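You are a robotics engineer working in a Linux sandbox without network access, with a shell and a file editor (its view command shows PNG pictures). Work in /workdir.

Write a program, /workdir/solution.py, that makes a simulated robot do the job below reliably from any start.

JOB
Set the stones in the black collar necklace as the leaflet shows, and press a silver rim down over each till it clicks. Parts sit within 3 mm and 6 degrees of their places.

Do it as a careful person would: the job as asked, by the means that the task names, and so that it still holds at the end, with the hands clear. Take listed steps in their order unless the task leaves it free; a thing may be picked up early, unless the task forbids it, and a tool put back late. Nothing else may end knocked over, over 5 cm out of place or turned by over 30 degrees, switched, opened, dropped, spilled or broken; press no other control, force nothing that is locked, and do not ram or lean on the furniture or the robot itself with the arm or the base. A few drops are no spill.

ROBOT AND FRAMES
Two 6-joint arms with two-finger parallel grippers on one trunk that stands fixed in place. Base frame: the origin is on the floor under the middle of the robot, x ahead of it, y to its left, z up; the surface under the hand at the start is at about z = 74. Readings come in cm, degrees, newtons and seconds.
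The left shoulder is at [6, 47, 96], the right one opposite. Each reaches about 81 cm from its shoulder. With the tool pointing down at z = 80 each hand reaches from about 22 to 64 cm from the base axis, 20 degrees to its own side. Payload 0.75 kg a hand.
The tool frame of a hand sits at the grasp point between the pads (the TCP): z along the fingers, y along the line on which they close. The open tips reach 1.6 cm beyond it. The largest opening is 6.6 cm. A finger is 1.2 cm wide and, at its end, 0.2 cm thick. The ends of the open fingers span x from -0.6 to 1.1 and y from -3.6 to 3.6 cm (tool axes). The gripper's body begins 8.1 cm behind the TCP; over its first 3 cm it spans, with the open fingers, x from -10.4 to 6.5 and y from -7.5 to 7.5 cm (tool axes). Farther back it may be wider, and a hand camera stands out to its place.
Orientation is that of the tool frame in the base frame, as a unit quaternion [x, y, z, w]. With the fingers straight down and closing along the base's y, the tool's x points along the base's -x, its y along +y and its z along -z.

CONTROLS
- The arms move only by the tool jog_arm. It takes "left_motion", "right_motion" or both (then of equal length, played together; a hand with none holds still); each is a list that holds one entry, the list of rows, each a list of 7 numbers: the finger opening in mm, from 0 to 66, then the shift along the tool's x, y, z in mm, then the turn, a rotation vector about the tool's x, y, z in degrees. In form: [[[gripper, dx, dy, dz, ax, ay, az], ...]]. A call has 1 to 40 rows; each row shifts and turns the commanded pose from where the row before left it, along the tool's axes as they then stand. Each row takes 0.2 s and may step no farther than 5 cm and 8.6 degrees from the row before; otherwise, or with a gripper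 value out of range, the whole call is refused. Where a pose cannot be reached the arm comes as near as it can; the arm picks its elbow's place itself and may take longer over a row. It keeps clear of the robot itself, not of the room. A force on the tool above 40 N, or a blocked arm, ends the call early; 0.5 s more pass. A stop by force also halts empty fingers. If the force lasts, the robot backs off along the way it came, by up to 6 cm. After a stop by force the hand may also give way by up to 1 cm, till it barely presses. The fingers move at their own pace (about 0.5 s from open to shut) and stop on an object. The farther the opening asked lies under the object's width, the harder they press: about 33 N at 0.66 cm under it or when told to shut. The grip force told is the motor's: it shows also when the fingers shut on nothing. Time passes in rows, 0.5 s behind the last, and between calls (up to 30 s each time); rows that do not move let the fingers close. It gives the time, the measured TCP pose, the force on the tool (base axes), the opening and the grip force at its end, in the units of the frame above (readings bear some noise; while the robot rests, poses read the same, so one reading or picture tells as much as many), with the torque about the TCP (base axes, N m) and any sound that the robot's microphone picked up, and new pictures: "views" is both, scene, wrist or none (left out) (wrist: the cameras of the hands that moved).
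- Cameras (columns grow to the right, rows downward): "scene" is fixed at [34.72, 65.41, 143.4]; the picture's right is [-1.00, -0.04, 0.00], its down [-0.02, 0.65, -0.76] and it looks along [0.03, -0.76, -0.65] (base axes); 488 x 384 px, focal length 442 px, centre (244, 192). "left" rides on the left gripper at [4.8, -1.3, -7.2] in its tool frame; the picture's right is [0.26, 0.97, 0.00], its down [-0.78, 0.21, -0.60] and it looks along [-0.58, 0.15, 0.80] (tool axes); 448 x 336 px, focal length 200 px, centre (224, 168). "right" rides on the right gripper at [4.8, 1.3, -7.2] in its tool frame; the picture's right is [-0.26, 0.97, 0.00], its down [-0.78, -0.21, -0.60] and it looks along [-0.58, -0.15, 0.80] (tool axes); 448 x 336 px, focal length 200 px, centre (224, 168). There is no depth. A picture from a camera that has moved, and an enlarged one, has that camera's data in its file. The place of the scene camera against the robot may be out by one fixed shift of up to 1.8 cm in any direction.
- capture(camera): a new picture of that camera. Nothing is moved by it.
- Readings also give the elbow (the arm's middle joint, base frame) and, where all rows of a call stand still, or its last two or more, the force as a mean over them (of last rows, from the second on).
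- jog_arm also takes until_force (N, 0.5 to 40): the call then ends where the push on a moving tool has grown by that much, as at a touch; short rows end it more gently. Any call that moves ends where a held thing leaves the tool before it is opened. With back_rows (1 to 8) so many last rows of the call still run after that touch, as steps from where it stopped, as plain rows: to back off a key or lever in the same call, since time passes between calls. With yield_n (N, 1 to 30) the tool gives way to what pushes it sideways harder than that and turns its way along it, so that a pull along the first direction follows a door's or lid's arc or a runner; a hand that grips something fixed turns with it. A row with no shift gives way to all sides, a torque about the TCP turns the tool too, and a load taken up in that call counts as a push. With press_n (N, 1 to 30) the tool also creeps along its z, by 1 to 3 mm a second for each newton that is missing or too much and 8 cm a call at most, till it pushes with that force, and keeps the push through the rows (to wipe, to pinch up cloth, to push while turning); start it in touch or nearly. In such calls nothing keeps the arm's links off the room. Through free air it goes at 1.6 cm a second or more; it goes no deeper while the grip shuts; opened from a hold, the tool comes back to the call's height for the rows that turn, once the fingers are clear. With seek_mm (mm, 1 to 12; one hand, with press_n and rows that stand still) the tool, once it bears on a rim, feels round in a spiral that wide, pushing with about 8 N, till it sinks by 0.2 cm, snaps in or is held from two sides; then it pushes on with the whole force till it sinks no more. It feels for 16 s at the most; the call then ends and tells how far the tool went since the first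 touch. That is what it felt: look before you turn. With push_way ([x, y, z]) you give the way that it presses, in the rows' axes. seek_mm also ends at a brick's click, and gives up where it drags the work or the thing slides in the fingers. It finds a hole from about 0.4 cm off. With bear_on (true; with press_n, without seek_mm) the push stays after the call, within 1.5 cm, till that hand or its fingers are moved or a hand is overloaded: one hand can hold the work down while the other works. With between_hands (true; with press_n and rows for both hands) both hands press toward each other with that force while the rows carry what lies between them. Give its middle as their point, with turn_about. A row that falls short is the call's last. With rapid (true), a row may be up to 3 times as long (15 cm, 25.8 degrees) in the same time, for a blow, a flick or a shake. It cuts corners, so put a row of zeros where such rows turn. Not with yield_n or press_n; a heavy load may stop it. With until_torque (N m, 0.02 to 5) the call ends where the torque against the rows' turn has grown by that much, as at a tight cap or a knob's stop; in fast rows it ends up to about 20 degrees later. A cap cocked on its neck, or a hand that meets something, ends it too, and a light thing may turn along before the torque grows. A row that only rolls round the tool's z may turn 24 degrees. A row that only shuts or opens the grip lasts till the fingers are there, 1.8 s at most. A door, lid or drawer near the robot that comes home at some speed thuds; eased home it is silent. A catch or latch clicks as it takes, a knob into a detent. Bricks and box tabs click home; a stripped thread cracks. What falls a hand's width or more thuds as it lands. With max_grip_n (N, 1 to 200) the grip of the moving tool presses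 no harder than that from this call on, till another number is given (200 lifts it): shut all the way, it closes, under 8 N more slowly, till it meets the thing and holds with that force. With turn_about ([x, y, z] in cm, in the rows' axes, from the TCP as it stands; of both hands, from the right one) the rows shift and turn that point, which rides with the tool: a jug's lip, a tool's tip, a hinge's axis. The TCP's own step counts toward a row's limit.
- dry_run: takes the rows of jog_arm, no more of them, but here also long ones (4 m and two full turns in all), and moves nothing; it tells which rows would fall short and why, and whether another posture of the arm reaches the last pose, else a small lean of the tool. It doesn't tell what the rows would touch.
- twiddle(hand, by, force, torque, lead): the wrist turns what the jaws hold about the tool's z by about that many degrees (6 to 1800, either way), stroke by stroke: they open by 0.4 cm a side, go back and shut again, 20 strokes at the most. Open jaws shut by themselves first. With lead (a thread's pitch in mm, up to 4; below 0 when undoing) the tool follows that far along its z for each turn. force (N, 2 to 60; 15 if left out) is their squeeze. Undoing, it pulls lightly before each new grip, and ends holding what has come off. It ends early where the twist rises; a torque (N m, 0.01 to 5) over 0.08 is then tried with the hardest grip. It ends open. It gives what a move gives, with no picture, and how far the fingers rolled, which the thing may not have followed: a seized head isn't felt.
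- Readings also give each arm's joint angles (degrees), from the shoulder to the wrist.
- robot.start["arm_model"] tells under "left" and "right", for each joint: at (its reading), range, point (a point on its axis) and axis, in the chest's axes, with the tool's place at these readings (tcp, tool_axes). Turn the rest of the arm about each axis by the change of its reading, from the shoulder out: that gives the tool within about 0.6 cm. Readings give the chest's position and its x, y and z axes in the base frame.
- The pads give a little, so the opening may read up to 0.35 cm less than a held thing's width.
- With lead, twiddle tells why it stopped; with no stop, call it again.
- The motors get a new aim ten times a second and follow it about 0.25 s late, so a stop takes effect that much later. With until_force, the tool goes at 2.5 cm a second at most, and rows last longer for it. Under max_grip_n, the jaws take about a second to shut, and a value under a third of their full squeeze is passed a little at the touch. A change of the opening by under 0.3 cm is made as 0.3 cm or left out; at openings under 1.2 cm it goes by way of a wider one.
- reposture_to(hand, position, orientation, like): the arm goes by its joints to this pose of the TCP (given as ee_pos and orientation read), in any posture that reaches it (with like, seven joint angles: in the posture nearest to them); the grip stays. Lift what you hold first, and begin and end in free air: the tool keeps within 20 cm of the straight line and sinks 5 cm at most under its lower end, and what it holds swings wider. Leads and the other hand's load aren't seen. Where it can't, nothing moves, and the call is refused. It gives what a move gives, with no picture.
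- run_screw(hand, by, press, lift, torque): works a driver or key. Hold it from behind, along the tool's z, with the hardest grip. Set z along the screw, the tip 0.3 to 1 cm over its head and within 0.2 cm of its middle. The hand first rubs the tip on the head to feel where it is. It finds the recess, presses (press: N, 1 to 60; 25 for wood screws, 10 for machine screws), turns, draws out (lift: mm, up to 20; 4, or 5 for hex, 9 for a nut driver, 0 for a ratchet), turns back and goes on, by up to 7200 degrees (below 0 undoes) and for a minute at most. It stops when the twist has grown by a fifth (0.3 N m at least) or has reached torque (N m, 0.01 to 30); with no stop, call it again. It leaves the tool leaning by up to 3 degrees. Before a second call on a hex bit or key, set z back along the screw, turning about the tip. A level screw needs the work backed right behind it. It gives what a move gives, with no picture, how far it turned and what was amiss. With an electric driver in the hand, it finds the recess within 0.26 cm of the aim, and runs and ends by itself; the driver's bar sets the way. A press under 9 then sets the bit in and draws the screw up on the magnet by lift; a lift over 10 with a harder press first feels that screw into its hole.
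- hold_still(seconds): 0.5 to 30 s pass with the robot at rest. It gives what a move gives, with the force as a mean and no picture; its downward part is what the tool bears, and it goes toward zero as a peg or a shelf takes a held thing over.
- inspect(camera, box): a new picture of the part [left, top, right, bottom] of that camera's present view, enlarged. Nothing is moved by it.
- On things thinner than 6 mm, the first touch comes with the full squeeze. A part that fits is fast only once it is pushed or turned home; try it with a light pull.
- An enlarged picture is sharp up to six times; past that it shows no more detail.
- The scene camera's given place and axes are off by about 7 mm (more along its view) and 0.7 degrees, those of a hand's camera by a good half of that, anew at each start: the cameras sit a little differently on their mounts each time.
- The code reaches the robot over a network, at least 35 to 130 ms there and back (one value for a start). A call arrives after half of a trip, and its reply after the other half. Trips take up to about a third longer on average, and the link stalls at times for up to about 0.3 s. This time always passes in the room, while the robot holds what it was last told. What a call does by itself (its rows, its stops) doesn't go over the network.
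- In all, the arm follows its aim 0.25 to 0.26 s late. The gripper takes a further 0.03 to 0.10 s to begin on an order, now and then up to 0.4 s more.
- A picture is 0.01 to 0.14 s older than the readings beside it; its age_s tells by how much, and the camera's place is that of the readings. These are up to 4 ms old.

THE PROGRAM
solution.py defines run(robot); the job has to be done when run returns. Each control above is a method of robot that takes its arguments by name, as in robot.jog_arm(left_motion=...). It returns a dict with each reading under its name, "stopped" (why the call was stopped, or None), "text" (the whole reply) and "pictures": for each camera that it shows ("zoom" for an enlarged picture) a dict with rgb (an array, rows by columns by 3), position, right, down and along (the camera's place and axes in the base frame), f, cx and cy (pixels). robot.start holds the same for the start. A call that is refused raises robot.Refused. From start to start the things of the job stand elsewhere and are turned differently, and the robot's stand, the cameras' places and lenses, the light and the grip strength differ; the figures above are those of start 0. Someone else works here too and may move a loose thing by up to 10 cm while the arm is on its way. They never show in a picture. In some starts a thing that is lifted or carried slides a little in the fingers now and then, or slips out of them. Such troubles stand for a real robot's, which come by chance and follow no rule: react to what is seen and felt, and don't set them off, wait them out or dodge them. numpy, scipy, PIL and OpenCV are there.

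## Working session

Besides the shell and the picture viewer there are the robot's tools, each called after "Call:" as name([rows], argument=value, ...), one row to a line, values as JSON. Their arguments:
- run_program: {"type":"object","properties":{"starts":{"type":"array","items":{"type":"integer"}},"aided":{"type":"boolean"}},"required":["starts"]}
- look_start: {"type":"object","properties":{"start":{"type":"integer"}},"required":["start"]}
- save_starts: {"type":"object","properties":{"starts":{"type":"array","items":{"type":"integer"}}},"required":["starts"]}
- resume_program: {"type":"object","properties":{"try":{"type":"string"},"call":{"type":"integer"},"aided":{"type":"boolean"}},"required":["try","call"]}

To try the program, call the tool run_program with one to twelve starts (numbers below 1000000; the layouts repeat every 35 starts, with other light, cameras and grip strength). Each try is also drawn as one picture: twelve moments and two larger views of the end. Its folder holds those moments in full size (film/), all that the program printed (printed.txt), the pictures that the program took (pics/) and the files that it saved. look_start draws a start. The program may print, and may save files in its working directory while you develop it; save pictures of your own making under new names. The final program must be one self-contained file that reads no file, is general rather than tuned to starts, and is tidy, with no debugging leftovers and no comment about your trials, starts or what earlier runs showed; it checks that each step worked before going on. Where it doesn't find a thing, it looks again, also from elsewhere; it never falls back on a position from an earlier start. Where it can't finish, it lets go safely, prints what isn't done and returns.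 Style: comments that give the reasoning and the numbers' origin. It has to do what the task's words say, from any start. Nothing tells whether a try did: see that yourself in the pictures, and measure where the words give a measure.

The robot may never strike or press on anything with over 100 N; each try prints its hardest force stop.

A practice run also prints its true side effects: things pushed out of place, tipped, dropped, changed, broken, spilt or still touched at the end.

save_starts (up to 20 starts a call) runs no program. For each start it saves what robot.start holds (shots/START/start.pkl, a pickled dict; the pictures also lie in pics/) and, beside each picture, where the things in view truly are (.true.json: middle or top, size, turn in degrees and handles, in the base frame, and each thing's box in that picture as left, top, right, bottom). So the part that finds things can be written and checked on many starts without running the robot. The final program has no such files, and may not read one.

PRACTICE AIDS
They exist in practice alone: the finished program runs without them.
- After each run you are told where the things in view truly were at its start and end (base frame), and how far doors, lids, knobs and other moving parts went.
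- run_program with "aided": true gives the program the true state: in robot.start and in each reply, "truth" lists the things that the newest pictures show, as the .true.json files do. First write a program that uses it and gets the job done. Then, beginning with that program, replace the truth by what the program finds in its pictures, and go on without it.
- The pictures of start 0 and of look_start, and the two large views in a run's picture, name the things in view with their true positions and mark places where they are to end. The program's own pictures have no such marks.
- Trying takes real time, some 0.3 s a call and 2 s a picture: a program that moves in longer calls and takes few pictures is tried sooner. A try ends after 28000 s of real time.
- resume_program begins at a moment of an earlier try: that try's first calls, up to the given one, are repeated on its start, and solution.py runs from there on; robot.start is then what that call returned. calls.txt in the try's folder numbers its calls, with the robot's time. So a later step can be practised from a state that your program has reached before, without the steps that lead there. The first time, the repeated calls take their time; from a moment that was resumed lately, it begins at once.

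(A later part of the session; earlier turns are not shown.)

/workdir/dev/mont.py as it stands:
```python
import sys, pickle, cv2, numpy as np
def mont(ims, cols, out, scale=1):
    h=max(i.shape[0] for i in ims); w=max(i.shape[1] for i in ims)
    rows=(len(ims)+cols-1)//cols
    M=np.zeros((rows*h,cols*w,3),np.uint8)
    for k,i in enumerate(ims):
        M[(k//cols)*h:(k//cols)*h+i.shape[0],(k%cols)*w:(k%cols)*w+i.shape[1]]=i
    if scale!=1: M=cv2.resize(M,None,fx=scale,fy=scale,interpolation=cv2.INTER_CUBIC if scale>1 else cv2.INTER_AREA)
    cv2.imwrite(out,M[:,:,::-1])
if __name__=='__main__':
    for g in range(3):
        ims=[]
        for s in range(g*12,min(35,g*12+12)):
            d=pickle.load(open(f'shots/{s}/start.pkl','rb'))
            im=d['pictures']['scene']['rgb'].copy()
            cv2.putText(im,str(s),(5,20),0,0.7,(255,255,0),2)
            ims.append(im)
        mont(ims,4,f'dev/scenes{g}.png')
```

View /workdir/dev/scenes1.png

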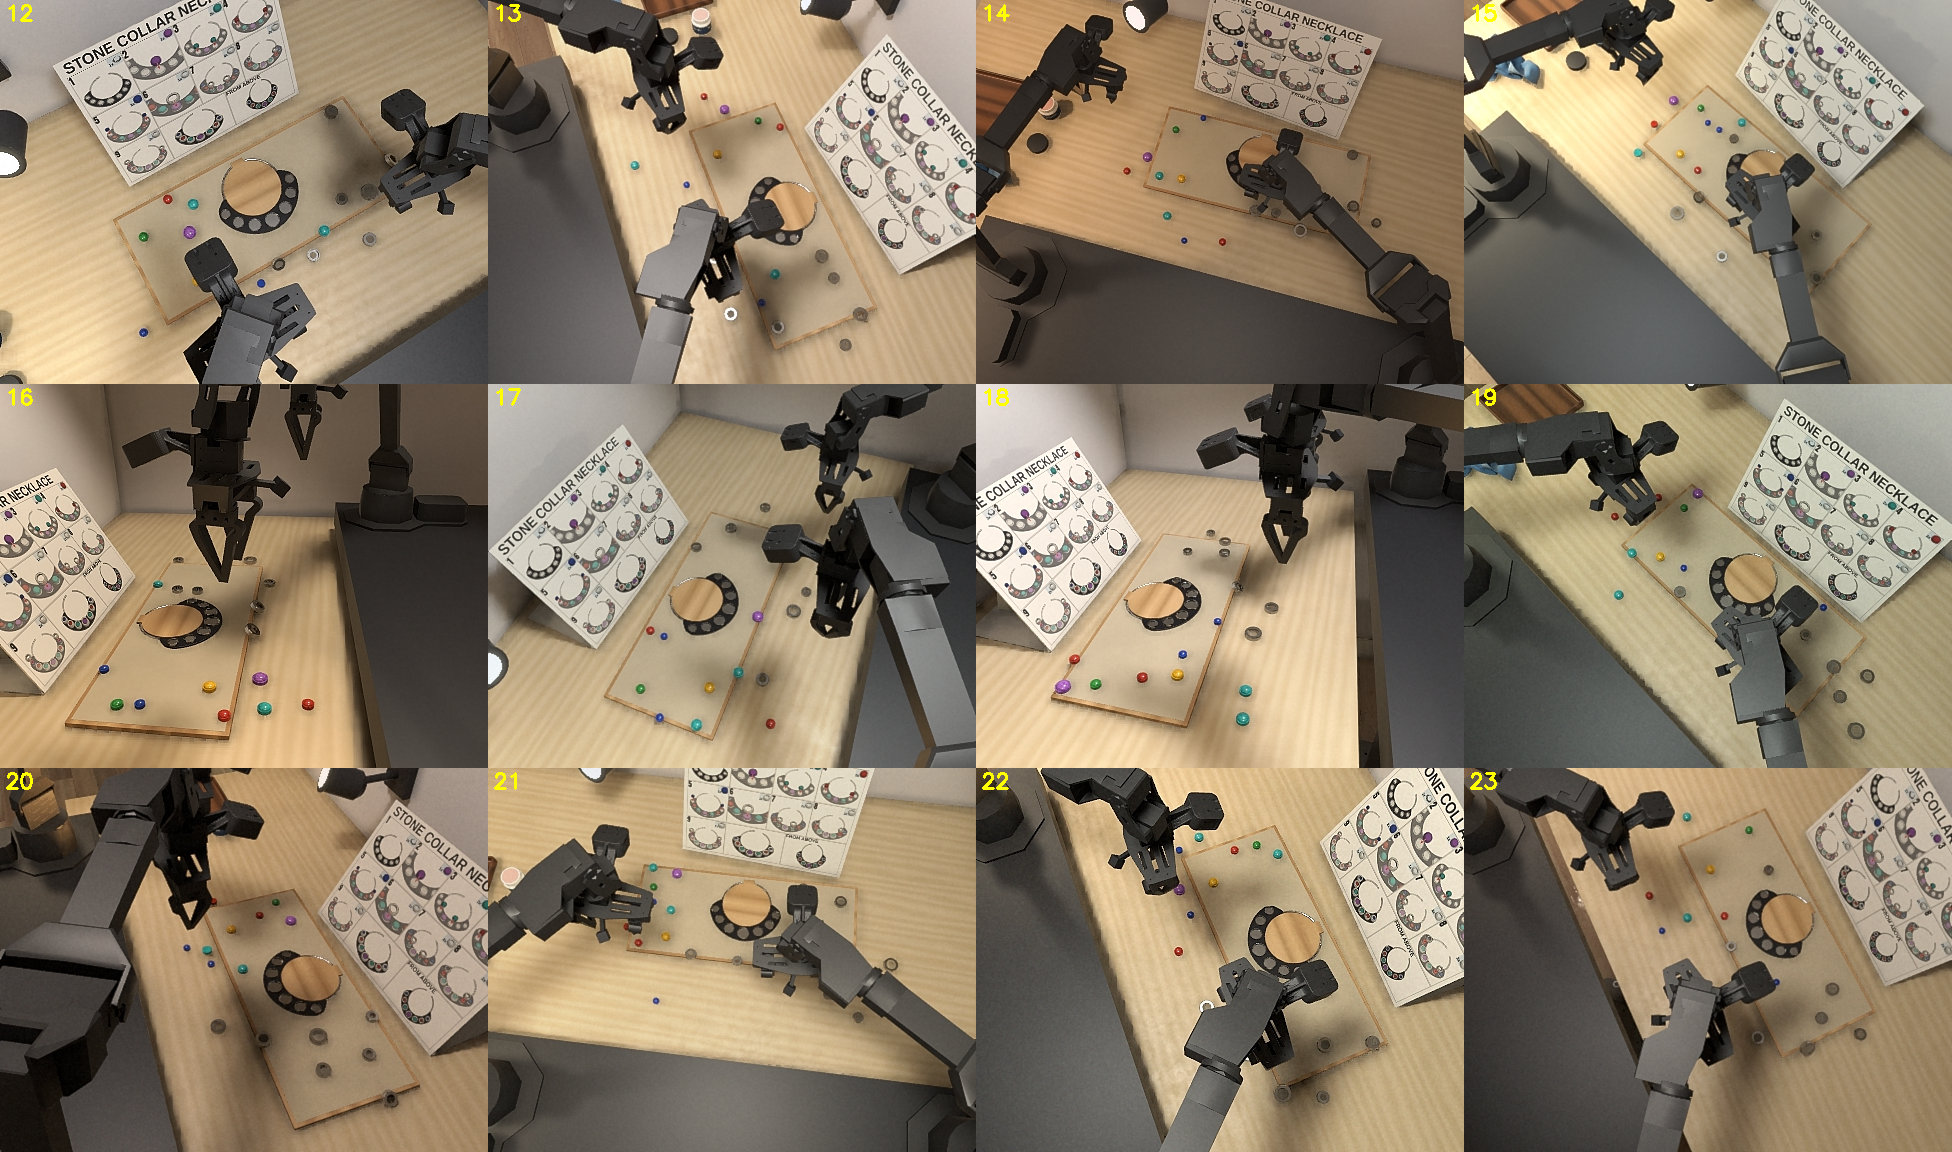

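```bash
cd /workdir; cat > solution.py <<'E'
import numpy as np, cv2
def run(robot):
    def sv(n,r,k='zoom'):
        p=r['pictures'][k]; cv2.imwrite(n+'.png',p['rgb'][:,:,::-1]); print(n,p['rgb'].shape,{a:b for a,b in p.items() if a!='rgb'})
    r=robot.inspect(camera='scene',box=[50,0,310,190]); sv('leaf',r); print(r['text'])
    r=robot.inspect(camera='scene',box=[55,10,185,110]); sv('leafa',r)
    r=robot.inspect(camera='scene',box=[170,0,300,100]); sv('leafb',r)
    r=robot.inspect(camera='scene',box=[90,80,220,180]); sv('leafc',r)
    r=robot.inspect(camera='scene',box=[180,40,310,140]); sv('leafd',r)
    r=robot.inspect(camera='scene',box=[205,150,315,240]); sv('collar',r)
    r=robot.inspect(camera='scene',box=[250,215,390,295]); sv('parts',r)
    r=robot.inspect(camera='scene',box=[265,250,295,280]); sv('parts2',r)
    print([a for a in dir(robot) if not a.startswith('_')])
E
```

```text
(no output)
```

Call:
run_program(starts=[12], aided=true)

```text
start 12: the program ran to its end; ended at 1 s after 8 calls; force stops 0; side effects: none; picture: runs/004_start12/film.png
truly, at the start (base frame, cm): large purple stone middle [55.2, 15.7, 75.8], turned 96.0 degrees; medium teal stone middle [42.0, -7.9, 75.7], turned 142.0 degrees; medium teal stone middle [60.0, 12.3, 75.7], turned 25.0 degrees; small red stone middle [63.5, 16.3, 75.7], turned 10.0 degrees; small red stone middle [28.4, 13.6, 74.6], turned 108.0 degrees; tiny blue stone middle [39.3, 8.3, 74.5], turned -61.0 degrees; tiny blue stone middle [42.6, 32.6, 74.5], turned -79.0 degrees; large silver rim middle [44.2, -20.3, 75.5], turned 27.0 degrees; medium silver rim middle [47.7, -28.5, 75.3], turned -8.0 degrees; medium silver rim middle [63.3, -23.3, 75.5], turned -70.0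 degrees; small silver rim middle [36.0, -15.2, 74.4], turned 0.0 degrees; small silver rim middle [40.9, 3.5, 75.2], turned -128.0 degrees; tiny silver rim middle [45.8, -14.6, 75.5], turned -157.0 degrees; tiny silver rim middle [39.0, -3.6, 74.4], turned -133.0 degrees; black collar necklace middle [55.2, 0.0, 75.5], turned -90.0 degrees; medium yellow stone middle [46.0, 18.8, 75.7], turned -90.0 degrees
truly, at the end (base frame, cm): large purple stone middle [55.2, 15.7, 75.8], turned 96.0 degrees; medium teal stone middle [42.0, -7.9, 75.7], turned 142.0 degrees; medium teal stone middle [60.0, 12.3, 75.7], turned 25.0 degrees; small red stone middle [63.5, 16.3, 75.7], turned 10.0 degrees; small red stone middle [28.4, 13.6, 74.6], turned 108.0 degrees; tiny blue stone middle [39.3, 8.3, 74.5], turned -61.0 degrees; tiny blue stone middle [42.6, 32.6, 74.5], turned -79.0 degrees; large silver rim middle [44.2, -20.3, 75.5], turned 27.0 degrees; medium silver rim middle [47.7, -28.5, 75.3], turned -8.0 degrees; medium silver rim middle [63.3, -23.3, 75.5], turned -70.0 degrees; small silver rim middle [36.0, -15.2, 74.4], turned 0.0 degrees; small silver rim middle [40.9, 3.5, 75.2], turned -128.0 degrees; tiny silver rim middle [45.8, -14.6, 75.5], turned -157.0 degrees; tiny silver rim middle [39.0, -3.6, 74.4], turned -133.0 degrees; black collar necklace middle [55.2, 0.0, 75.5], turned -90.0 degrees; medium yellow stone middle [46.0, 18.8, 75.7], turned -90.0 degrees
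leaf (384, 488, 3) {'position': array([ 31.2 ,  15.68, 173.43]), 'right': array([-0.4919, -0.8707,  0.    ]), 'down': array([-0.8362,  0.4724, -0.2785]), 'along': array([ 0.2425, -0.137 , -0.9604]), 'f': 914.2, 'cx': 364.1, 'cy': 360.4, 'age_s': 0.093}
1.88 times; it has an f, cx and cy of its own
leafa (384, 488, 3) {'position': array([ 31.2 ,  15.68, 173.43]), 'right': array([-0.4919, -0.8707,  0.    ]), 'down': array([-0.8362,  0.4724, -0.2785]), 'along': array([ 0.2425, -0.137 , -0.9604]), 'f': 1828.5, 'cx': 709.5, 'cy': 687.5, 'age_s': 0.067}
leafb (384, 488, 3) {'position': array([ 31.2 ,  15.68, 173.43]), 'right': array([-0.4919, -0.8707,  0.    ]), 'down': array([-0.8362,  0.4724, -0.2785]), 'along': array([ 0.2425, -0.137 , -0.9604]), 'f': 1828.5, 'cx': 277.8, 'cy': 720.7, 'age_s': 0.074}
leafc (384, 488, 3) {'position': array([ 31.2 ,  15.68, 173.43]), 'right': array([-0.4919, -0.8707,  0.    ]), 'down': array([-0.8362,  0.4724, -0.2785]), 'along': array([ 0.2425, -0.137 , -0.9604]), 'f': 1828.5, 'cx': 578.1, 'cy': 424.7, 'age_s': 0.071}
leafd (384, 488, 3) {'position': array([ 31.2 ,  15.68, 173.43]), 'right': array([-0.4919, -0.8707,  0.    ]), 'down': array([-0.8362,  0.4724, -0.2785]), 'along': array([ 0.2425, -0.137 , -0.9604]), 'f': 1828.5, 'cx': 240.2, 'cy': 574.9, 'age_s': 0.074}
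collar (384, 488, 3) {'position': array([ 31.2 ,  15.68, 173.43]), 'right': array([-0.4919, -0.8707,  0.    ]), 'down': array([-0.8362,  0.4724, -0.2785]), 'along': array([ 0.2425, -0.137 , -0.9604]), 'f': 2078.2, 'cx': 175.7, 'cy': 179.2, 'age_s': 0.091}
parts (384, 488, 3) {'position': array([ 31.2 ,  15.68, 173.43]), 'right': array([-0.4919, -0.8707,  0.    ]), 'down': array([-0.8362,  0.4724, -0.2785]), 'along': array([ 0.2425, -0.137 , -0.9604]), 'f': 1697.8, 'cx': -20.9, 'cy': -27.6, 'age_s': 0.074}
parts2 (384, 488, 3) {'position': array([ 31.2 ,  15.68, 173.43]), 'right': array([-0.4919, -0.8707,  0.    ]), 'down': array([-0.8362,  0.4724, -0.2785]), 'along': array([ 0.2425, -0.137 , -0.9604]), 'f': 6234.7, 'cx': -216.8, 'cy': -742.4, 'age_s': 0.071}
['Refused', 'start']
```

```bash
cd /workdir; ls -R runs/004_start12 | head -40; cat runs/004_start12/calls.txt; python3 -c "
import sys; sys.path.insert(0,'dev')
from mont import mont; import cv2,glob
d='runs/004_start12/'
ims=[cv2.imread(glob.glob(d+'**/'+n+'.png',recursive=True)[0])[:,:,::-1] for n in 'leafa leafb leafc leafd collar parts'.split()]
mont(ims,3,'dev/m.png',1.3)"
```

```text
runs/004_start12:
calls.txt
collar.png
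film
film.png
leaf.png
leafa.png
leafb.png
leafc.png
leafd.png
parts.png
parts2.png
pics
printed.txt
solution.py

runs/004_start12/film:
00_0s.png
01_0s.png
02_0s.png
03_0s.png
04_0s.png
05_0s.png
06_1s.png
07_1s.png
08_1s.png
09_1s.png
10_1s.png
11_1s.png

runs/004_start12/pics:
000_left.json
000_left.png
000_right.json
000_right.png
000_scene.json
000_scene.png
001_zoom.json
001_zoom.png
002_zoom.json
1 0.1 s inspect
2 0.2 s inspect
3 0.4 s inspect
4 0.5 s inspect
5 0.8 s inspect
6 0.9 s inspect
7 1.1 s inspect
8 1.2 s inspect
```

View /workdir/dev/m.png

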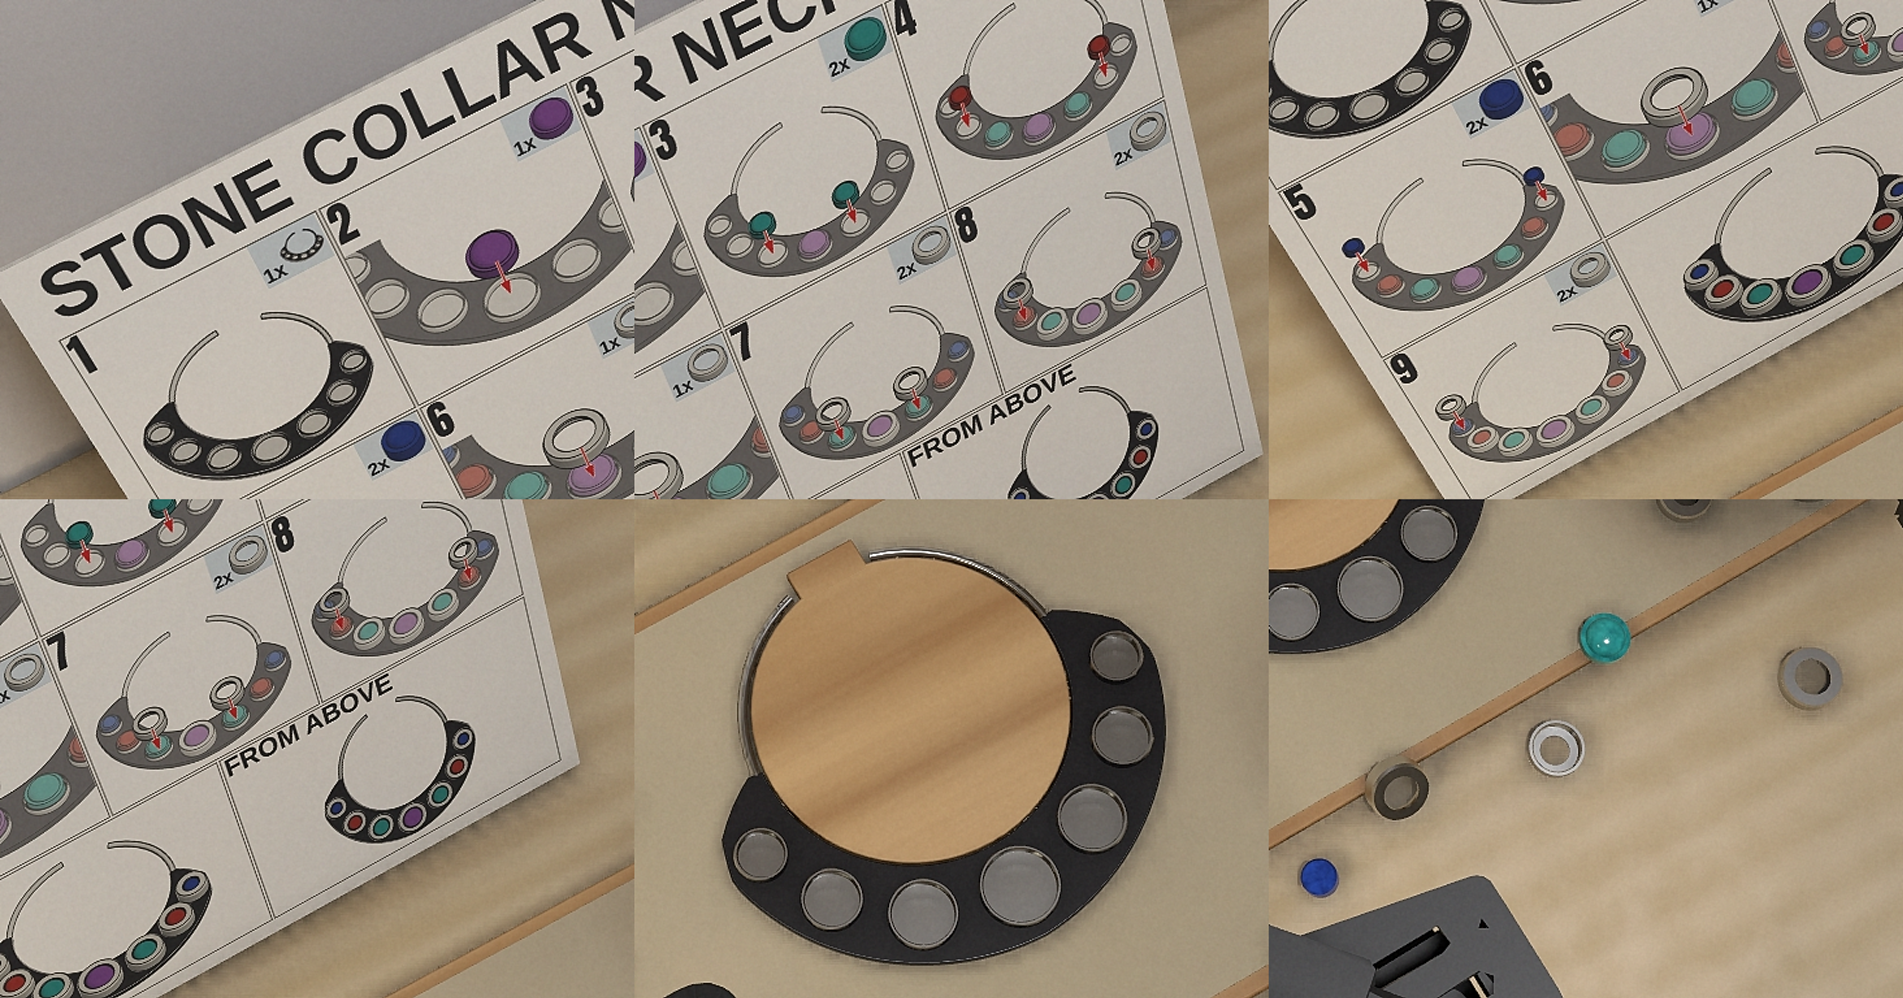

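View /workdir/runs/004_start12/film.png

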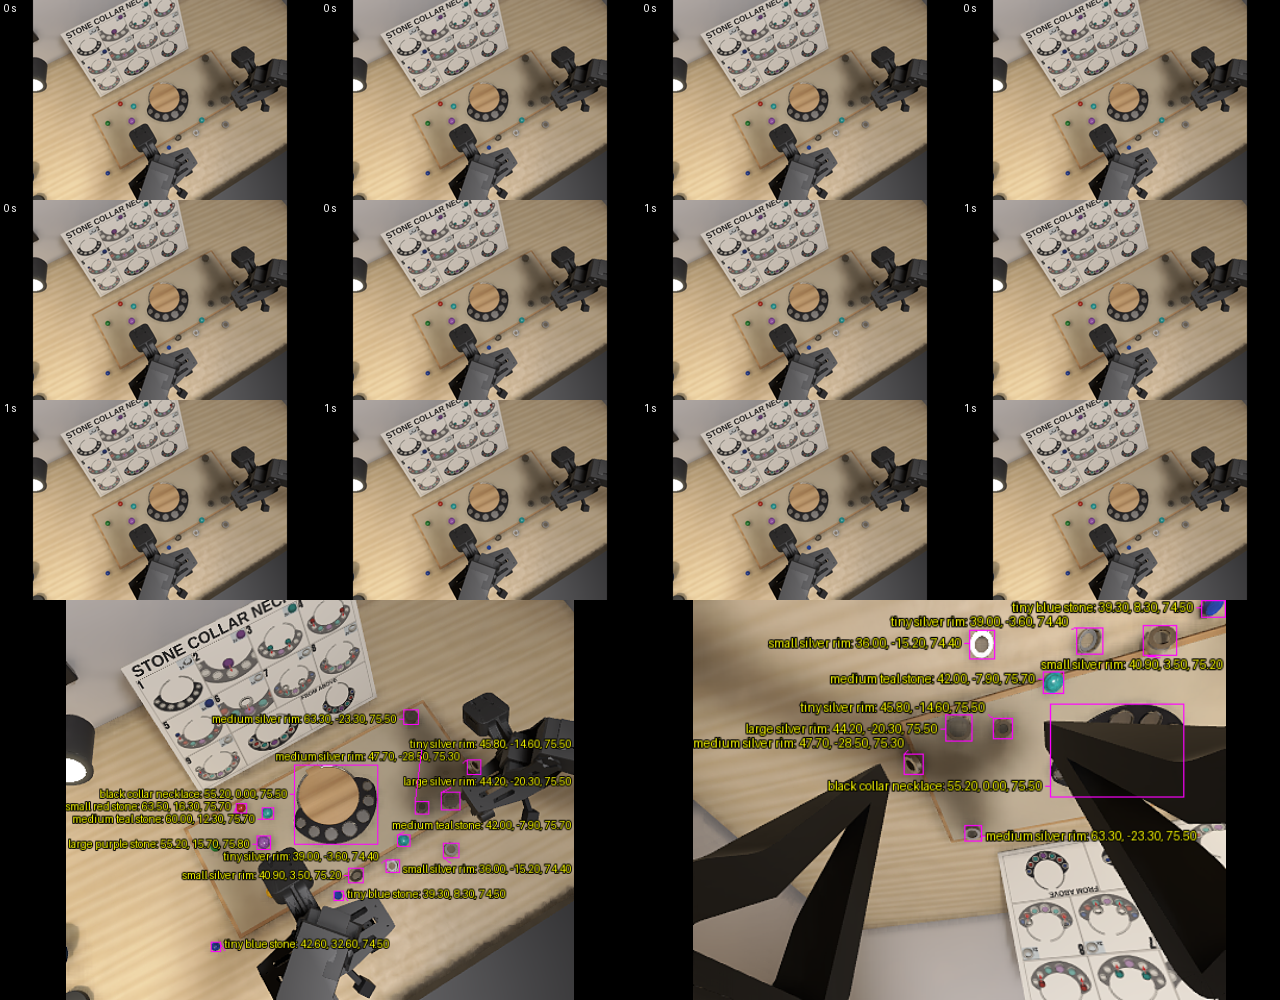

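```bash
cd /workdir; cat > dev/explib.py <<'E'
import numpy as np, cv2, pickle, time
from scipy.spatial.transform import Rotation as Rot
DOWN=Rot.from_quat([0,1,0,0])
def yawR(a): return Rot.from_euler('z',a,degrees=True)*DOWN
class Exp:
    def __init__(s,robot):
        s.r=robot; s.last=robot.start; s.log=[]; s.grip={'left':66,'right':66}
        s.cmd={h:s.pose(h) for h in ('left','right')}
        s.rec('start',robot.start)
    def pose(s,h): return np.array(s.last[h+'_ee_pos'],float),Rot.from_quat(s.last[h+'_orientation'])
    def rec(s,tag,r,**k):
        s.log.append(dict(tag=tag,r=r,cmd={h:(s.cmd[h][0].copy(),s.cmd[h][1].as_quat()) for h in s.cmd},**k))
        if 'left_ee_pos' in r: s.last=r
    def save(s): pickle.dump(s.log,open('log.pkl','wb'))
    def rows(s,h,way,step=2.0,ang=6.0):
        p,R=s.cmd[h]; out=[]
        for (q,Q) in way:
            q=np.array(q,float); rv=(R.inv()*Q).as_rotvec()
            n=int(max(1,np.ceil(np.linalg.norm(q-p)/step),np.ceil(np.degrees(np.linalg.norm(rv))/ang)))
            p0,R0=p,R
            for i in range(1,n+1):
                pn=p0+(q-p0)*i/n; Rn=R0*Rot.from_rotvec(rv*i/n)
                out.append([s.grip[h]]+[float(x) for x in R.inv().apply(pn-p)*10]+[float(x) for x in (R.inv()*Rn).as_rotvec(degrees=True)])
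                p,R=pn,Rn
        s.cmd[h]=(p,R); return out
    def go(s,h,p,R=None,tag='',step=2.0,hold=0,via=(),**k):
        R=R or s.cmd[h][1]
        rows=s.rows(h,list(via)+[(p,R)],step)+[[s.grip[h],0,0,0,0,0,0]]*hold
        while rows:
            r=s.r.jog_arm(**{h+'_motion':[rows[:40]]},**k); rows=rows[40:]
        s.rec(tag,r,hand=h); s.show(h,tag); return r
    def show(s,h,tag):
        m,M=s.pose(h); c,C=s.cmd[h]; r=s.last
        print(f"{tag:10s} t={r['time']:.1f} cmd {np.round(c,2)} err {np.round((m-c)*10,1)} rot {np.round((M*C.inv()).as_rotvec(degrees=True),2)} F {r[h+'_wrist_force']} w {r[h+'_width']} g {r[h+'_grasp_force']} {r['stopped'] or ''}")
    def pic(s,cam,box=None,tag=''):
        r=s.r.capture(camera=cam) if box is None else s.r.inspect(camera=cam,box=[int(b) for b in box])
        s.rec(tag or 'pic',r,cam=cam,box=box,state={k:v for k,v in s.last.items() if k not in('pictures','truth','text')}); return r
E
cat > dev/e1.py <<'E'
def run(robot):
    e=Exp(robot); h='left'
    r=robot.dry_run(left_motion=[[[66,0,0,0,0,0,0]]]); print(r['text'])
    r=e.go(h,e.cmd[h][0],tag='zero'); print(r['text']); print(r.keys())
    r=e.go(h,e.cmd[h][0],tag='zero')
    e.go(h,[50,0,90],DOWN,tag='over')
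    e.go(h,[50,0,90],DOWN,tag='zero')
    e.go(h,[50,0,90],DOWN,tag='zero',hold=5)
    r=e.pic(h); print(r['text'],r.keys())
    e.go(h,[50,0,84],DOWN,tag='low')
    e.pic(h); e.pic(h,[150,112,298,224]); e.pic(h,[187,140,261,196])
    for ax in range(3):
        for d in [0.1]*6+[0.2]*3+[-0.2]*8+[0.2]*2:
            p=e.cmd[h][0].copy(); p[ax]+=d
            e.go(h,p,tag=f'ax{ax} {d}')
    e.grip[h]=22; e.go(h,e.cmd[h][0],tag='grip',hold=3); e.pic(h); e.pic(h,[150,112,298,224])
    e.grip[h]=0; e.go(h,e.cmd[h][0],tag='grip',hold=3); e.pic(h); e.pic(h,[150,112,298,224])
    e.save()
E
cat dev/explib.py dev/e1.py > solution.py
```

```text
(no output)
```

Call:
run_program(starts=[12], aided=true)

```text
start 12: the program ran to its end; ended at 60 s after 74 calls; force stops 0; side effects: none; picture: runs/005_start12/film.png
truly, at the start (base frame, cm): large purple stone middle [55.2, 15.7, 75.8], turned 96.0 degrees; medium teal stone middle [42.0, -7.9, 75.7], turned 142.0 degrees; medium teal stone middle [60.0, 12.3, 75.7], turned 25.0 degrees; small red stone middle [63.5, 16.3, 75.7], turned 10.0 degrees; small red stone middle [28.4, 13.6, 74.6], turned 108.0 degrees; tiny blue stone middle [39.3, 8.3, 74.5], turned -61.0 degrees; tiny blue stone middle [42.6, 32.6, 74.5], turned -79.0 degrees; large silver rim middle [44.2, -20.3, 75.5], turned 27.0 degrees; medium silver rim middle [47.7, -28.5, 75.3], turned -8.0 degrees; medium silver rim middle [63.3, -23.3, 75.5], turned -70.0 degrees; small silver rim middle [36.0, -15.2, 74.4], turned 0.0 degrees; small silver rim middle [40.9, 3.5, 75.2], turned -128.0 degrees; tiny silver rim middle [45.8, -14.6, 75.5], turned -157.0 degrees; tiny silver rim middle [39.0, -3.6, 74.4], turned -133.0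 degrees; black collar necklace middle [55.2, 0.0, 75.5], turned -90.0 degrees; medium yellow stone middle [46.0, 18.8, 75.7], turned -90.0 degrees
truly, at the end (base frame, cm): large purple stone middle [55.2, 15.7, 75.8], turned 96.0 degrees; medium teal stone middle [42.0, -7.9, 75.7], turned 142.0 degrees; medium teal stone middle [60.0, 12.3, 75.7], turned 25.0 degrees; small red stone middle [63.5, 16.3, 75.7], turned 10.0 degrees; small red stone middle [28.4, 13.6, 74.6], turned 108.0 degrees; tiny blue stone middle [39.3, 8.3, 74.5], turned -61.0 degrees; tiny blue stone middle [42.6, 32.6, 74.5], turned -79.0 degrees; large silver rim middle [44.2, -20.3, 75.5], turned 27.0 degrees; medium silver rim middle [47.7, -28.5, 75.3], turned -8.0 degrees; medium silver rim middle [63.3, -23.3, 75.5], turned -70.0 degrees; small silver rim middle [36.0, -15.2, 74.4], turned 0.0 degrees; small silver rim middle [40.9, 3.5, 75.2], turned -128.0 degrees; tiny silver rim middle [45.8, -14.6, 75.5], turned -157.0 degrees; tiny silver rim middle [39.0, -3.6, 74.4], turned -133.0 degrees; black collar necklace middle [55.2, 0.0, 75.5], turned -90.0 degrees; collar stone board middle [53.5, 0.0, 74.8], turned -90.0 degrees
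[10.0, -11.5, 3.9] w 6.59 g 0.1 
ax2 0.1    t=41.2 cmd [50.   0.  84.1] err [-53.   43.1  42.1] rot [0.34 0.34 0.  ] F [9.5, -11.7, 3.1] w 6.59 g 0.1 
ax2 0.1    t=42.0 cmd [50.   0.  84.2] err [-53.   43.1  41.1] rot [0.34 0.34 0.  ] F [-7.9, 7.5, -2.5] w 6.59 g 0.1 
ax2 0.1    t=42.8 cmd [50.   0.  84.3] err [-53.1  43.3  40.2] rot [0.46 0.34 0.  ] F [-4.5, 4.4, -1.9] w 6.59 g 0.1 
ax2 0.1    t=43.7 cmd [50.   0.  84.4] err [-53.2  43.6  39.3] rot [0.46 0.46 0.  ] F [-8.8, 9.2, -3.7] w 6.59 g 0.1 
ax2 0.1    t=44.5 cmd [50.   0.  84.5] err [-53.2  44.   38.3] rot [0.57 0.46 0.  ] F [-6.4, 7.1, -2.8] w 6.59 g 0.0 
ax2 0.1    t=45.3 cmd [50.   0.  84.6] err [-53.3  44.3  37.5] rot [0.69 0.57 0.  ] F [-5.3, 6.1, -3.0] w 6.59 g 0.0 
ax2 0.2    t=46.1 cmd [50.   0.  84.8] err [-53.4  44.1  39.9] rot [0.69 0.57 0.  ] F [-14.4, 15.7, -4.4] w 6.59 g 0.1 
ax2 0.2    t=47.0 cmd [50.  0. 85.] err [-53.5  44.1  38.4] rot [0.69 0.57 0.  ] F [-1.8, 2.4, -1.9] w 6.59 g 0.1 
ax2 0.2    t=47.8 cmd [50.   0.  85.2] err [-54.2  45.1  36.6] rot [0.92 0.8  0.  ] F [-13.6, 14.4, -6.2] w 6.59 g 0.0 
ax2 -0.2   t=48.6 cmd [50.  0. 85.] err [-54.1  45.   38.8] rot [0.92 0.8  0.  ] F [2.8, -4.4, -0.2] w 6.59 g 0.0 
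ax2 -0.2   t=49.4 cmd [50.   0.  84.8] err [-53.1  44.2  40.9] rot [0.69 0.57 0.  ] F [9.3, -10.7, 2.6] w 6.59 g 0.0 
ax2 -0.2   t=50.2 cmd [50.   0.  84.6] err [-53.1  43.8  41.9] rot [0.46 0.46 0.  ] F [8.6, -9.4, 3.3] w 6.59 g 0.1 
ax2 -0.2   t=51.1 cmd [50.   0.  84.4] err [-52.6  43.3  43.8] rot [0.46 0.34 0.  ] F [9.7, -11.4, 4.3] w 6.59 g 0.1 
ax2 -0.2   t=51.9 cmd [50.   0.  84.2] err [-53.   43.9  42.2] rot [0.46 0.46 0.  ] F [12.3, -13.7, 3.7] w 6.59 g 0.1 
ax2 -0.2   t=52.7 cmd [50.  0. 84.] err [-52.6  43.5  43.5] rot [0.46 0.34 0.  ] F [10.4, -11.4, 4.0] w 6.59 g 0.1 
ax2 -0.2   t=53.6 cmd [50.   0.  83.8] err [-52.2  43.2  45.2] rot [0.34 0.34 0.  ] F [9.1, -11.1, 3.2] w 6.59 g 0.1 
ax2 -0.2   t=54.4 cmd [50.   0.  83.6] err [-52.9  43.8  43.9] rot [0.34 0.34 0.  ] F [9.9, -12.8, 4.2] w 6.59 g 0.0 
ax2 0.2    t=55.2 cmd [50.   0.  83.8] err [-53.3  44.2  41. ] rot [0.57 0.46 0.  ] F [12.0, -13.7, 2.9] w 6.59 g 0.1 
ax2 0.2    t=56.0 cmd [50.  0. 84.] err [-53.4  44.4  38.9] rot [0.57 0.57 0.  ] F [-5.2, 6.1, -2.7] w 6.59 g 0.0 
grip       t=57.9 cmd [50.  0. 84.] err [-53.8  45.   39.3] rot [0.8  0.69 0.  ] F [-9.3, 12.4, -3.6] w 2.15 g 0.1 
grip       t=59.7 cmd [50.  0. 84.] err [-53.1  44.9  39.4] rot [0.69 0.46 0.  ] F [9.5, -10.4, 2.4] w 0.0 g 16.8
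```

```bash
cd /workdir; head -110 runs/005_start12/printed.txt | cut -c1-200
```

```text
every row is in reach
zero       t=0.9 cmd [ 32.03  15.08 105.62] err [0.  0.  0.1] rot [0. 0. 0.] F [-2.0, 2.8, -2.7] w 6.59 g 0.1 
time: 0.9
left_ee_pos: [32.03, 15.08, 105.63]
left_orientation: [0.0, 1.0, 0.004, -0.004]
left_wrist_force: [-2.0, 2.8, -2.7]
left_mean force: [-1.84, 2.07, -2.22]
left_ft_torque: [-0.12, -0.14, 0.02]
left_width: 6.59
left_grasp_force: 0.1
left_joint angles: [50.8, 10.8, 0.0, 76.8, 0.1, 93.1, 50.7]
left_elbow: [13.3, 38.1, 124.4]
right_ee_pos: [38.15, -17.13, 99.77]
right_orientation: [-0.001, 1.0, -0.004, -0.003]
right_wrist_force: [-3.1, -2.7, -3.0]
right_mean force: [-3.29, -3.1, -2.42]
right_ft_torque: [0.26, -0.2, 0.03]
right_width: 6.59
right_grasp_force: 0.0
right_joint angles: [42.9, 16.7, 0.0, 79.6, -0.1, 84.5, 42.8]
right_elbow: [16.49, -37.2, 122.98]
left joints allow a turn about the tool's z of: [220.0, -120.0]
chest position: [-0.0, -0.0, 96.01]
chest axes: [[1.0, 0.0, 0.0], [0.0, 1.0, 0.0], [0.0, 0.0, 1.0]]
dict_keys(['stopped', 'text', 'time', 'left_ee_pos', 'left_orientation', 'left_wrist_force', 'left_mean force', 'left_ft_torque', 'left_width', 'left_grasp_force', 'left_joint angles', 'left_elbow', '
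zero       t=1.7 cmd [ 32.03  15.08 105.62] err [0.  0.  0.1] rot [0. 0. 0.] F [-1.9, 2.2, -2.2] w 6.59 g 0.1 
over       t=4.5 cmd [50.  0. 90.] err [-54.7  43.7  48. ] rot [ 0.23  0.11 -0.11] F [-6.9, 5.7, -0.7] w 6.59 g 0.0 
zero       t=5.4 cmd [50.  0. 90.] err [-54.4  43.9  48.1] rot [ 0.23  0.11 -0.11] F [-3.5, 2.6, 1.5] w 6.59 g 0.1 
zero       t=7.2 cmd [50.  0. 90.] err [-53.8  43.8  48.8] rot [ 0.11  0.11 -0.11] F [-6.3, 5.5, -0.5] w 6.59 g 0.1 
taken dict_keys(['stopped', 'text', 'taken', 'truth', 'pictures'])
low        t=8.6 cmd [50.  0. 84.] err [-54.7  45.4  28.1] rot [ 1.6   1.49 -0.11] F [21.8, -24.5, 0.2] w 6.59 g 0.0 
ax0 0.1    t=9.8 cmd [50.1  0.  84. ] err [-55.4  45.3  28.2] rot [ 1.6   1.37 -0.11] F [10.0, -12.1, -1.5] w 6.59 g 0.1 
ax0 0.1    t=10.6 cmd [50.2  0.  84. ] err [-55.7  45.2  29.4] rot [ 1.37  1.26 -0.11] F [-8.2, 8.4, -5.1] w 6.59 g 0.1 
ax0 0.1    t=11.5 cmd [50.3  0.  84. ] err [-56.   44.6  30.8] rot [ 1.26  1.15 -0.11] F [-9.0, 9.1, -5.5] w 6.59 g 0.0 
ax0 0.1    t=12.3 cmd [50.4  0.  84. ] err [-55.7  44.2  34.8] rot [ 1.03  0.92 -0.11] F [-12.0, 12.8, -5.3] w 6.59 g 0.1 
ax0 0.1    t=13.2 cmd [50.5  0.  84. ] err [-55.5  43.1  39.1] rot [ 0.69  0.69 -0.11] F [-15.5, 15.2, -3.8] w 6.59 g 0.0 
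ax0 0.1    t=14.0 cmd [50.6  0.  84. ] err [-55.2  44.2  39.3] rot [ 0.69  0.57 -0.11] F [-16.1, 16.7, -5.4] w 6.59 g 0.1 
ax0 0.2    t=14.8 cmd [50.8  0.  84. ] err [-54.8  43.3  45. ] rot [ 0.23  0.23 -0.11] F [-20.1, 20.2, -3.7] w 6.59 g 0.0 
ax0 0.2    t=15.6 cmd [51.  0. 84.] err [-53.9  43.   46.3] rot [ 0.11  0.11 -0.23] F [-20.0, 21.1, -4.0] w 6.59 g 0.0 
ax0 0.2    t=16.4 cmd [51.2  0.  84. ] err [-53.7  42.9  46.9] rot [ 0.23  0.23 -0.23] F [-20.4, 21.0, -3.2] w 6.59 g 0.0 
ax0 -0.2   t=17.3 cmd [51.  0. 84.] err [-51.6  43.   46.9] rot [ 0.11  0.11 -0.11] F [6.2, -7.3, 4.2] w 6.59 g 0.0 
ax0 -0.2   t=18.1 cmd [50.8  0.  84. ] err [-51.7  45.2  37.4] rot [ 0.8   0.8  -0.11] F [15.6, -15.7, 2.1] w 6.59 g 0.0 
ax0 -0.2   t=18.9 cmd [50.6  0.  84. ] err [-52.1  46.7  29.3] rot [ 1.37  1.26 -0.11] F [22.0, -22.2, 0.9] w 6.59 g 0.0 
ax0 -0.2   t=19.7 cmd [50.4  0.  84. ] err [-52.1  47.2  25.9] rot [ 1.72  1.6  -0.11] F [23.6, -22.7, 0.8] w 6.59 g 0.2 
ax0 -0.2   t=20.5 cmd [50.2  0.  84. ] err [-52.1  46.7  26.2] rot [ 1.6   1.49 -0.11] F [22.1, -23.3, 1.1] w 6.59 g 0.0 
ax0 -0.2   t=21.4 cmd [50.  0. 84.] err [-51.7  47.   25.9] rot [ 1.6   1.49 -0.11] F [22.4, -24.0, 0.2] w 6.59 g 0.0 
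ax0 -0.2   t=22.2 cmd [49.8  0.  84. ] err [-51.4  47.   26.2] rot [1.6  1.49 0.  ] F [22.4, -25.2, 0.6] w 6.59 g 0.0 
ax0 -0.2   t=23.0 cmd [49.6  0.  84. ] err [-52.   46.6  25.5] rot [1.6  1.49 0.  ] F [21.9, -22.9, 0.7] w 6.59 g 0.0 
ax0 0.2    t=23.8 cmd [49.8  0.  84. ] err [-54.1  46.6  25.6] rot [1.6  1.49 0.  ] F [13.2, -14.2, -2.4] w 6.59 g 0.0 
ax0 0.2    t=24.7 cmd [50.  0. 84.] err [-55.3  45.6  28.9] rot [1.37 1.26 0.  ] F [-8.2, 9.2, -5.2] w 6.59 g 0.0 
ax1 0.1    t=25.6 cmd [50.   0.1 84. ] err [-54.9  44.2  30.6] rot [ 1.26  1.15 -0.11] F [9.9, -11.3, -1.0] w 6.59 g 0.1 
ax1 0.1    t=26.4 cmd [50.   0.2 84. ] err [-54.8  43.3  30.7] rot [ 1.26  1.15 -0.11] F [10.5, -13.3, 0.1] w 6.59 g 0.0 
ax1 0.1    t=27.2 cmd [50.   0.3 84. ] err [-55.2  44.1  27.7] rot [ 1.6   1.37 -0.11] F [20.2, -23.7, 0.2] w 6.59 g 0.0 
ax1 0.1    t=28.1 cmd [50.   0.4 84. ] err [-55.1  44.5  26.1] rot [ 1.6   1.49 -0.11] F [21.2, -24.1, 0.3] w 6.59 g 0.1 
ax1 0.1    t=28.9 cmd [50.   0.5 84. ] err [-55.3  44.8  26.3] rot [ 1.6   1.49 -0.11] F [21.1, -23.4, 0.3] w 6.59 g 0.2 
ax1 0.1    t=29.7 cmd [50.   0.6 84. ] err [-55.5  44.2  26.6] rot [ 1.6   1.49 -0.11] F [20.8, -23.5, -0.4] w 6.59 g 0.0 
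ax1 0.2    t=30.5 cmd [50.   0.8 84. ] err [-55.9  45.   26.9] rot [ 1.6   1.49 -0.11] F [19.7, -23.2, 0.4] w 6.59 g 0.1 
ax1 0.2    t=31.3 cmd [50.  1. 84.] err [-55.8  44.5  27. ] rot [ 1.6   1.49 -0.11] F [19.4, -23.5, 0.8] w 6.59 g 0.1 
ax1 0.2    t=32.2 cmd [50.   1.2 84. ] err [-56.   43.9  28. ] rot [ 1.6   1.49 -0.11] F [20.4, -22.9, -0.2] w 6.59 g 0.0 
ax1 -0.2   t=33.0 cmd [50.  1. 84.] err [-56.   46.   28.1] rot [ 1.6   1.49 -0.11] F [8.2, -9.6, -2.9] w 6.59 g 0.0 
ax1 -0.2   t=33.8 cmd [50.   0.8 84. ] err [-54.9  46.9  31.8] rot [ 1.26  1.26 -0.11] F [-9.0, 8.6, -5.6] w 6.59 g 0.1 
ax1 -0.2   t=34.6 cmd [50.   0.6 84. ] err [-53.3  47.2  36.7] rot [ 0.92  0.8  -0.11] F [-11.7, 13.6, -4.6] w 6.59 g 0.1 
ax1 -0.2   t=35.4 cmd [50.   0.4 84. ] err [-52.5  46.7  41.1] rot [ 0.46  0.34 -0.11] F [-14.8, 17.7, -3.4] w 6.59 g 0.2 
ax1 -0.2   t=36.3 cmd [50.   0.2 84. ] err [-52.2  45.   45.9] rot [ 0.11  0.11 -0.11] F [-18.4, 21.5, -3.0] w 6.59 g 0.1 
ax1 -0.2   t=37.1 cmd [50.  0. 84.] err [-52.2  45.6  45.9] rot [ 0.23  0.11 -0.11] F [-19.7, 21.2, -4.3] w 6.59 g 0.1 
ax1 -0.2   t=37.9 cmd [50.  -0.2 84. ] err [-52.6  45.7  46.1] rot [0.23 0.11 0.  ] F [-19.3, 21.7, -3.6] w 6.59 g 0.1 
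ax1 -0.2   t=38.7 cmd [50.  -0.4 84. ] err [-52.1  46.1  46.4] rot [0.11 0.11 0.  ] F [-19.1, 21.9, -2.9] w 6.59 g 0.1 
ax1 0.2    t=39.6 cmd [50.  -0.2 84. ] err [-52.6  44.6  44.5] rot [0.23 0.23 0.  ] F [8.8, -10.2, 4.4] w 6.59 g 0.0 
ax1 0.2    t=40.4 cmd [50.  0. 84.] err [-52.5  42.7  44. ] rot [0.34 0.34 0.  ] F [10.0, -11.5, 3.9] w 6.59 g 0.1 
ax2 0.1    t=41.2 cmd [50.   0.  84.1] err [-53.   43.1  42.1] rot [0.34 0.34 0.  ] F [9.5, -11.7, 3.1] w 6.59 g 0.1 
ax2 0.1    t=42.0 cmd [50.   0.  84.2] err [-53.   43.1  41.1] rot [0.34 0.34 0.  ] F [-7.9, 7.5, -2.5] w 6.59 g 0.1 
ax2 0.1    t=42.8 cmd [50.   0.  84.3] err [-53.1  43.3  40.2] rot [0.46 0.34 0.  ] F [-4.5, 4.4, -1.9] w 6.59 g 0.1 
ax2 0.1    t=43.7 cmd [50.   0.  84.4] err [-53.2  43.6  39.3] rot [0.46 0.46 0.  ] F [-8.8, 9.2, -3.7] w 6.59 g 0.1 
ax2 0.1    t=44.5 cmd [50.   0.  84.5] err [-53.2  44.   38.3] rot [0.57 0.46 0.  ] F [-6.4, 7.1, -2.8] w 6.59 g 0.0 
ax2 0.1    t=45.3 cmd [50.   0.  84.6] err [-53.3  44.3  37.5] rot [0.69 0.57 0.  ] F [-5.3, 6.1, -3.0] w 6.59 g 0.0 
ax2 0.2    t=46.1 cmd [50.   0.  84.8] err [-53.4  44.1  39.9] rot [0.69 0.57 0.  ] F [-14.4, 15.7, -4.4] w 6.59 g 0.1 
ax2 0.2    t=47.0 cmd [50.  0. 85.] err [-53.5  44.1  38.4] rot [0.69 0.57 0.  ] F [-1.8, 2.4, -1.9] w 6.59 g 0.1 
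ax2 0.2    t=47.8 cmd [50.   0.  85.2] err [-54.2  45.1  36.6] rot [0.92 0.8  0.  ] F [-13.6, 14.4, -6.2] w 6.59 g 0.0 
ax2 -0.2   t=48.6 cmd [50.  0. 85.] err [-54.1  45.   38.8] rot [0.92 0.8  0.  ] F [2.8, -4.4, -0.2] w 6.59 g 0.0 
ax2 -0.2   t=49.4 cmd [50.   0.  84.8] err [-53.1  44.2  40.9] rot [0.69 0.57 0.  ] F [9.3, -10.7, 2.6] w 6.59 g 0.0 
ax2 -0.2   t=50.2 cmd [50.   0.  84.6] err [-53.1  43.8  41.9] rot [0.46 0.46 0.  ] F [8.6, -9.4, 3.3] w 6.59 g 0.1 
ax2 -0.2   t=51.1 cmd [50.   0.  84.4] err [-52.6  43.3  43.8] rot [0.46 0.34 0.  ] F [9.7, -11.4, 4.3] w 6.59 g 0.1 
ax2 -0.2   t=51.9 cmd [50.   0.  84.2] err [-53.   43.9  42.2] rot [0.46 0.46 0.  ] F [12.3, -13.7, 3.7] w 6.59 g 0.1 
ax2 -0.2   t=52.7 cmd [50.  0. 84.] err [-52.6  43.5  43.5] rot [0.46 0.34 0.  ] F [10.4, -11.4, 4.0] w 6.59 g 0.1 
ax2 -0.2   t=53.6 cmd [50.   0.  83.8] err [-52.2  43.2  45.2] rot [0.34 0.34 0.  ] F [9.1, -11.1, 3.2] w 6.59 g 0.1 
ax2 -0.2   t=54.4 cmd [50.   0.  83.6] err [-52.9  43.8  43.9] rot [0.34 0.34 0.  ] F [9.9, -12.8, 4.2] w 6.59 g 0.0 
ax2 0.2    t=55.2 cmd [50.   0.  83.8] err [-53.3  44.2  41. ] rot [0.57 0.46 0.  ] F [12.0, -13.7, 2.9] w 6.59 g 0.1 
ax2 0.2    t=56.0 cmd [50.  0. 84.] err [-53.4  44.4  38.9] rot [0.57 0.57 0.  ] F [-5.2, 6.1, -2.7] w 6.59 g 0.0 
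grip       t=57.9 cmd [50.  0. 84.] err [-53.8  45.   39.3] rot [0.8  0.69 0.  ] F [-9.3, 12.4, -3.6] w 2.15 g 0.1 
grip       t=59.7 cmd [50.  0. 84.] err [-53.1  44.9  39.4] rot [0.69 0.46 0.  ] F [9.5, -10.4, 2.4] w 0.0 g 16.8 
```

```bash
cd /workdir; python3 -c "
import pickle,numpy as np
L=pickle.load(open('runs/005_start12/log.pkl','rb'))
print(L[3]['r']['text'])
print(L[3]['r'].keys())
for l in L[4:40]:
    r=l['r']
    if 'left_joint angles' in r: print(l['tag'],r['left_joint angles'],r['left_ee_pos'],r['left_ft_torque'])
    else: print(l['tag'], r['text'], r['taken'], list(r['truth'].keys()) if isinstance(r['truth'],dict) else len(r['truth']))
"; cat runs/005_start12/calls.txt | head
```

```text
time: 4.5
left_ee_pos: [44.53, 4.37, 94.8]
left_orientation: [0.001, 1.0, 0.002, -0.001]
left_wrist_force: [-6.9, 5.7, -0.7]
left_ft_torque: [-0.16, -0.11, -0.02]
left_width: 6.59
left_grasp_force: 0.0
left_joint angles: [47.9, 59.1, 0.0, 14.4, 0.1, 106.8, 47.7]
left_elbow: [25.31, 25.61, 106.31]
left hand out of reach, approached as far as the arm can: row 11 (row 11: the arm is stretched; short by 0.7 cm and 0.0 degrees)
right_ee_pos: [38.15, -17.11, 99.8]
right_orientation: [-0.001, 1.0, -0.005, -0.003]
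right_wrist_force: [-3.0, -2.2, -2.3]
right_ft_torque: [0.22, -0.15, -0.04]
right_width: 6.59
right_grasp_force: 0.1
right_joint angles: [43.0, 16.7, 0.0, 79.5, -0.1, 84.5, 42.8]
right_elbow: [16.49, -37.2, 122.98]
left joints allow a turn about the tool's z of: [220.0, -120.0]
chest position: [-0.0, -0.0, 96.01]
chest axes: [[1.0, 0.0, 0.0], [0.0, 1.0, 0.0], [0.0, 0.0, 1.0]]
dict_keys(['stopped', 'text', 'time', 'left_ee_pos', 'left_orientation', 'left_wrist_force', 'left_ft_torque', 'left_width', 'left_grasp_force', 'left_joint angles', 'left_elbow', 'left hand out of reach, approached as far as the arm can', 'right_ee_pos', 'right_orientation', 'right_wrist_force', 'right_ft_torque', 'right_width', 'right_grasp_force', 'right_joint angles', 'right_elbow', "left joints allow a turn about the tool's z of", 'chest position', 'chest axes', 'truth', 'pictures'])
zero [47.8, 59.1, 0.0, 14.4, 0.1, 106.8, 47.7] [44.56, 4.39, 94.81] [0.06, 0.09, 0.02]
zero [47.8, 59.1, 0.0, 14.4, 0.1, 106.7, 47.7] [44.62, 4.38, 94.88] [-0.27, -0.2, 0.02]
pic taken  16
low [47.8, 55.6, 0.0, 36.7, 0.1, 89.9, 47.6] [44.53, 4.54, 86.81] [0.2, 0.25, -0.04]
pic taken  16
1 0.1 s dry_run
2 0.9 s jog_arm
3 1.7 s jog_arm
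4 4.5 s jog_arm
5 5.4 s jog_arm
6 7.2 s jog_arm
7 7.3 s capture
8 8.6 s jog_arm
9 8.7 s capture
10 8.8 s inspectTraceback (most recent call last):
  File "<string>", line 9, in <module>
    else: print(l['tag'], r['text'], r['taken'], list(r['truth'].keys()) if isinstance(r['truth'],dict) else len(r['truth']))
                                     ~^^^^^^^^^
KeyError: 'taken'
```

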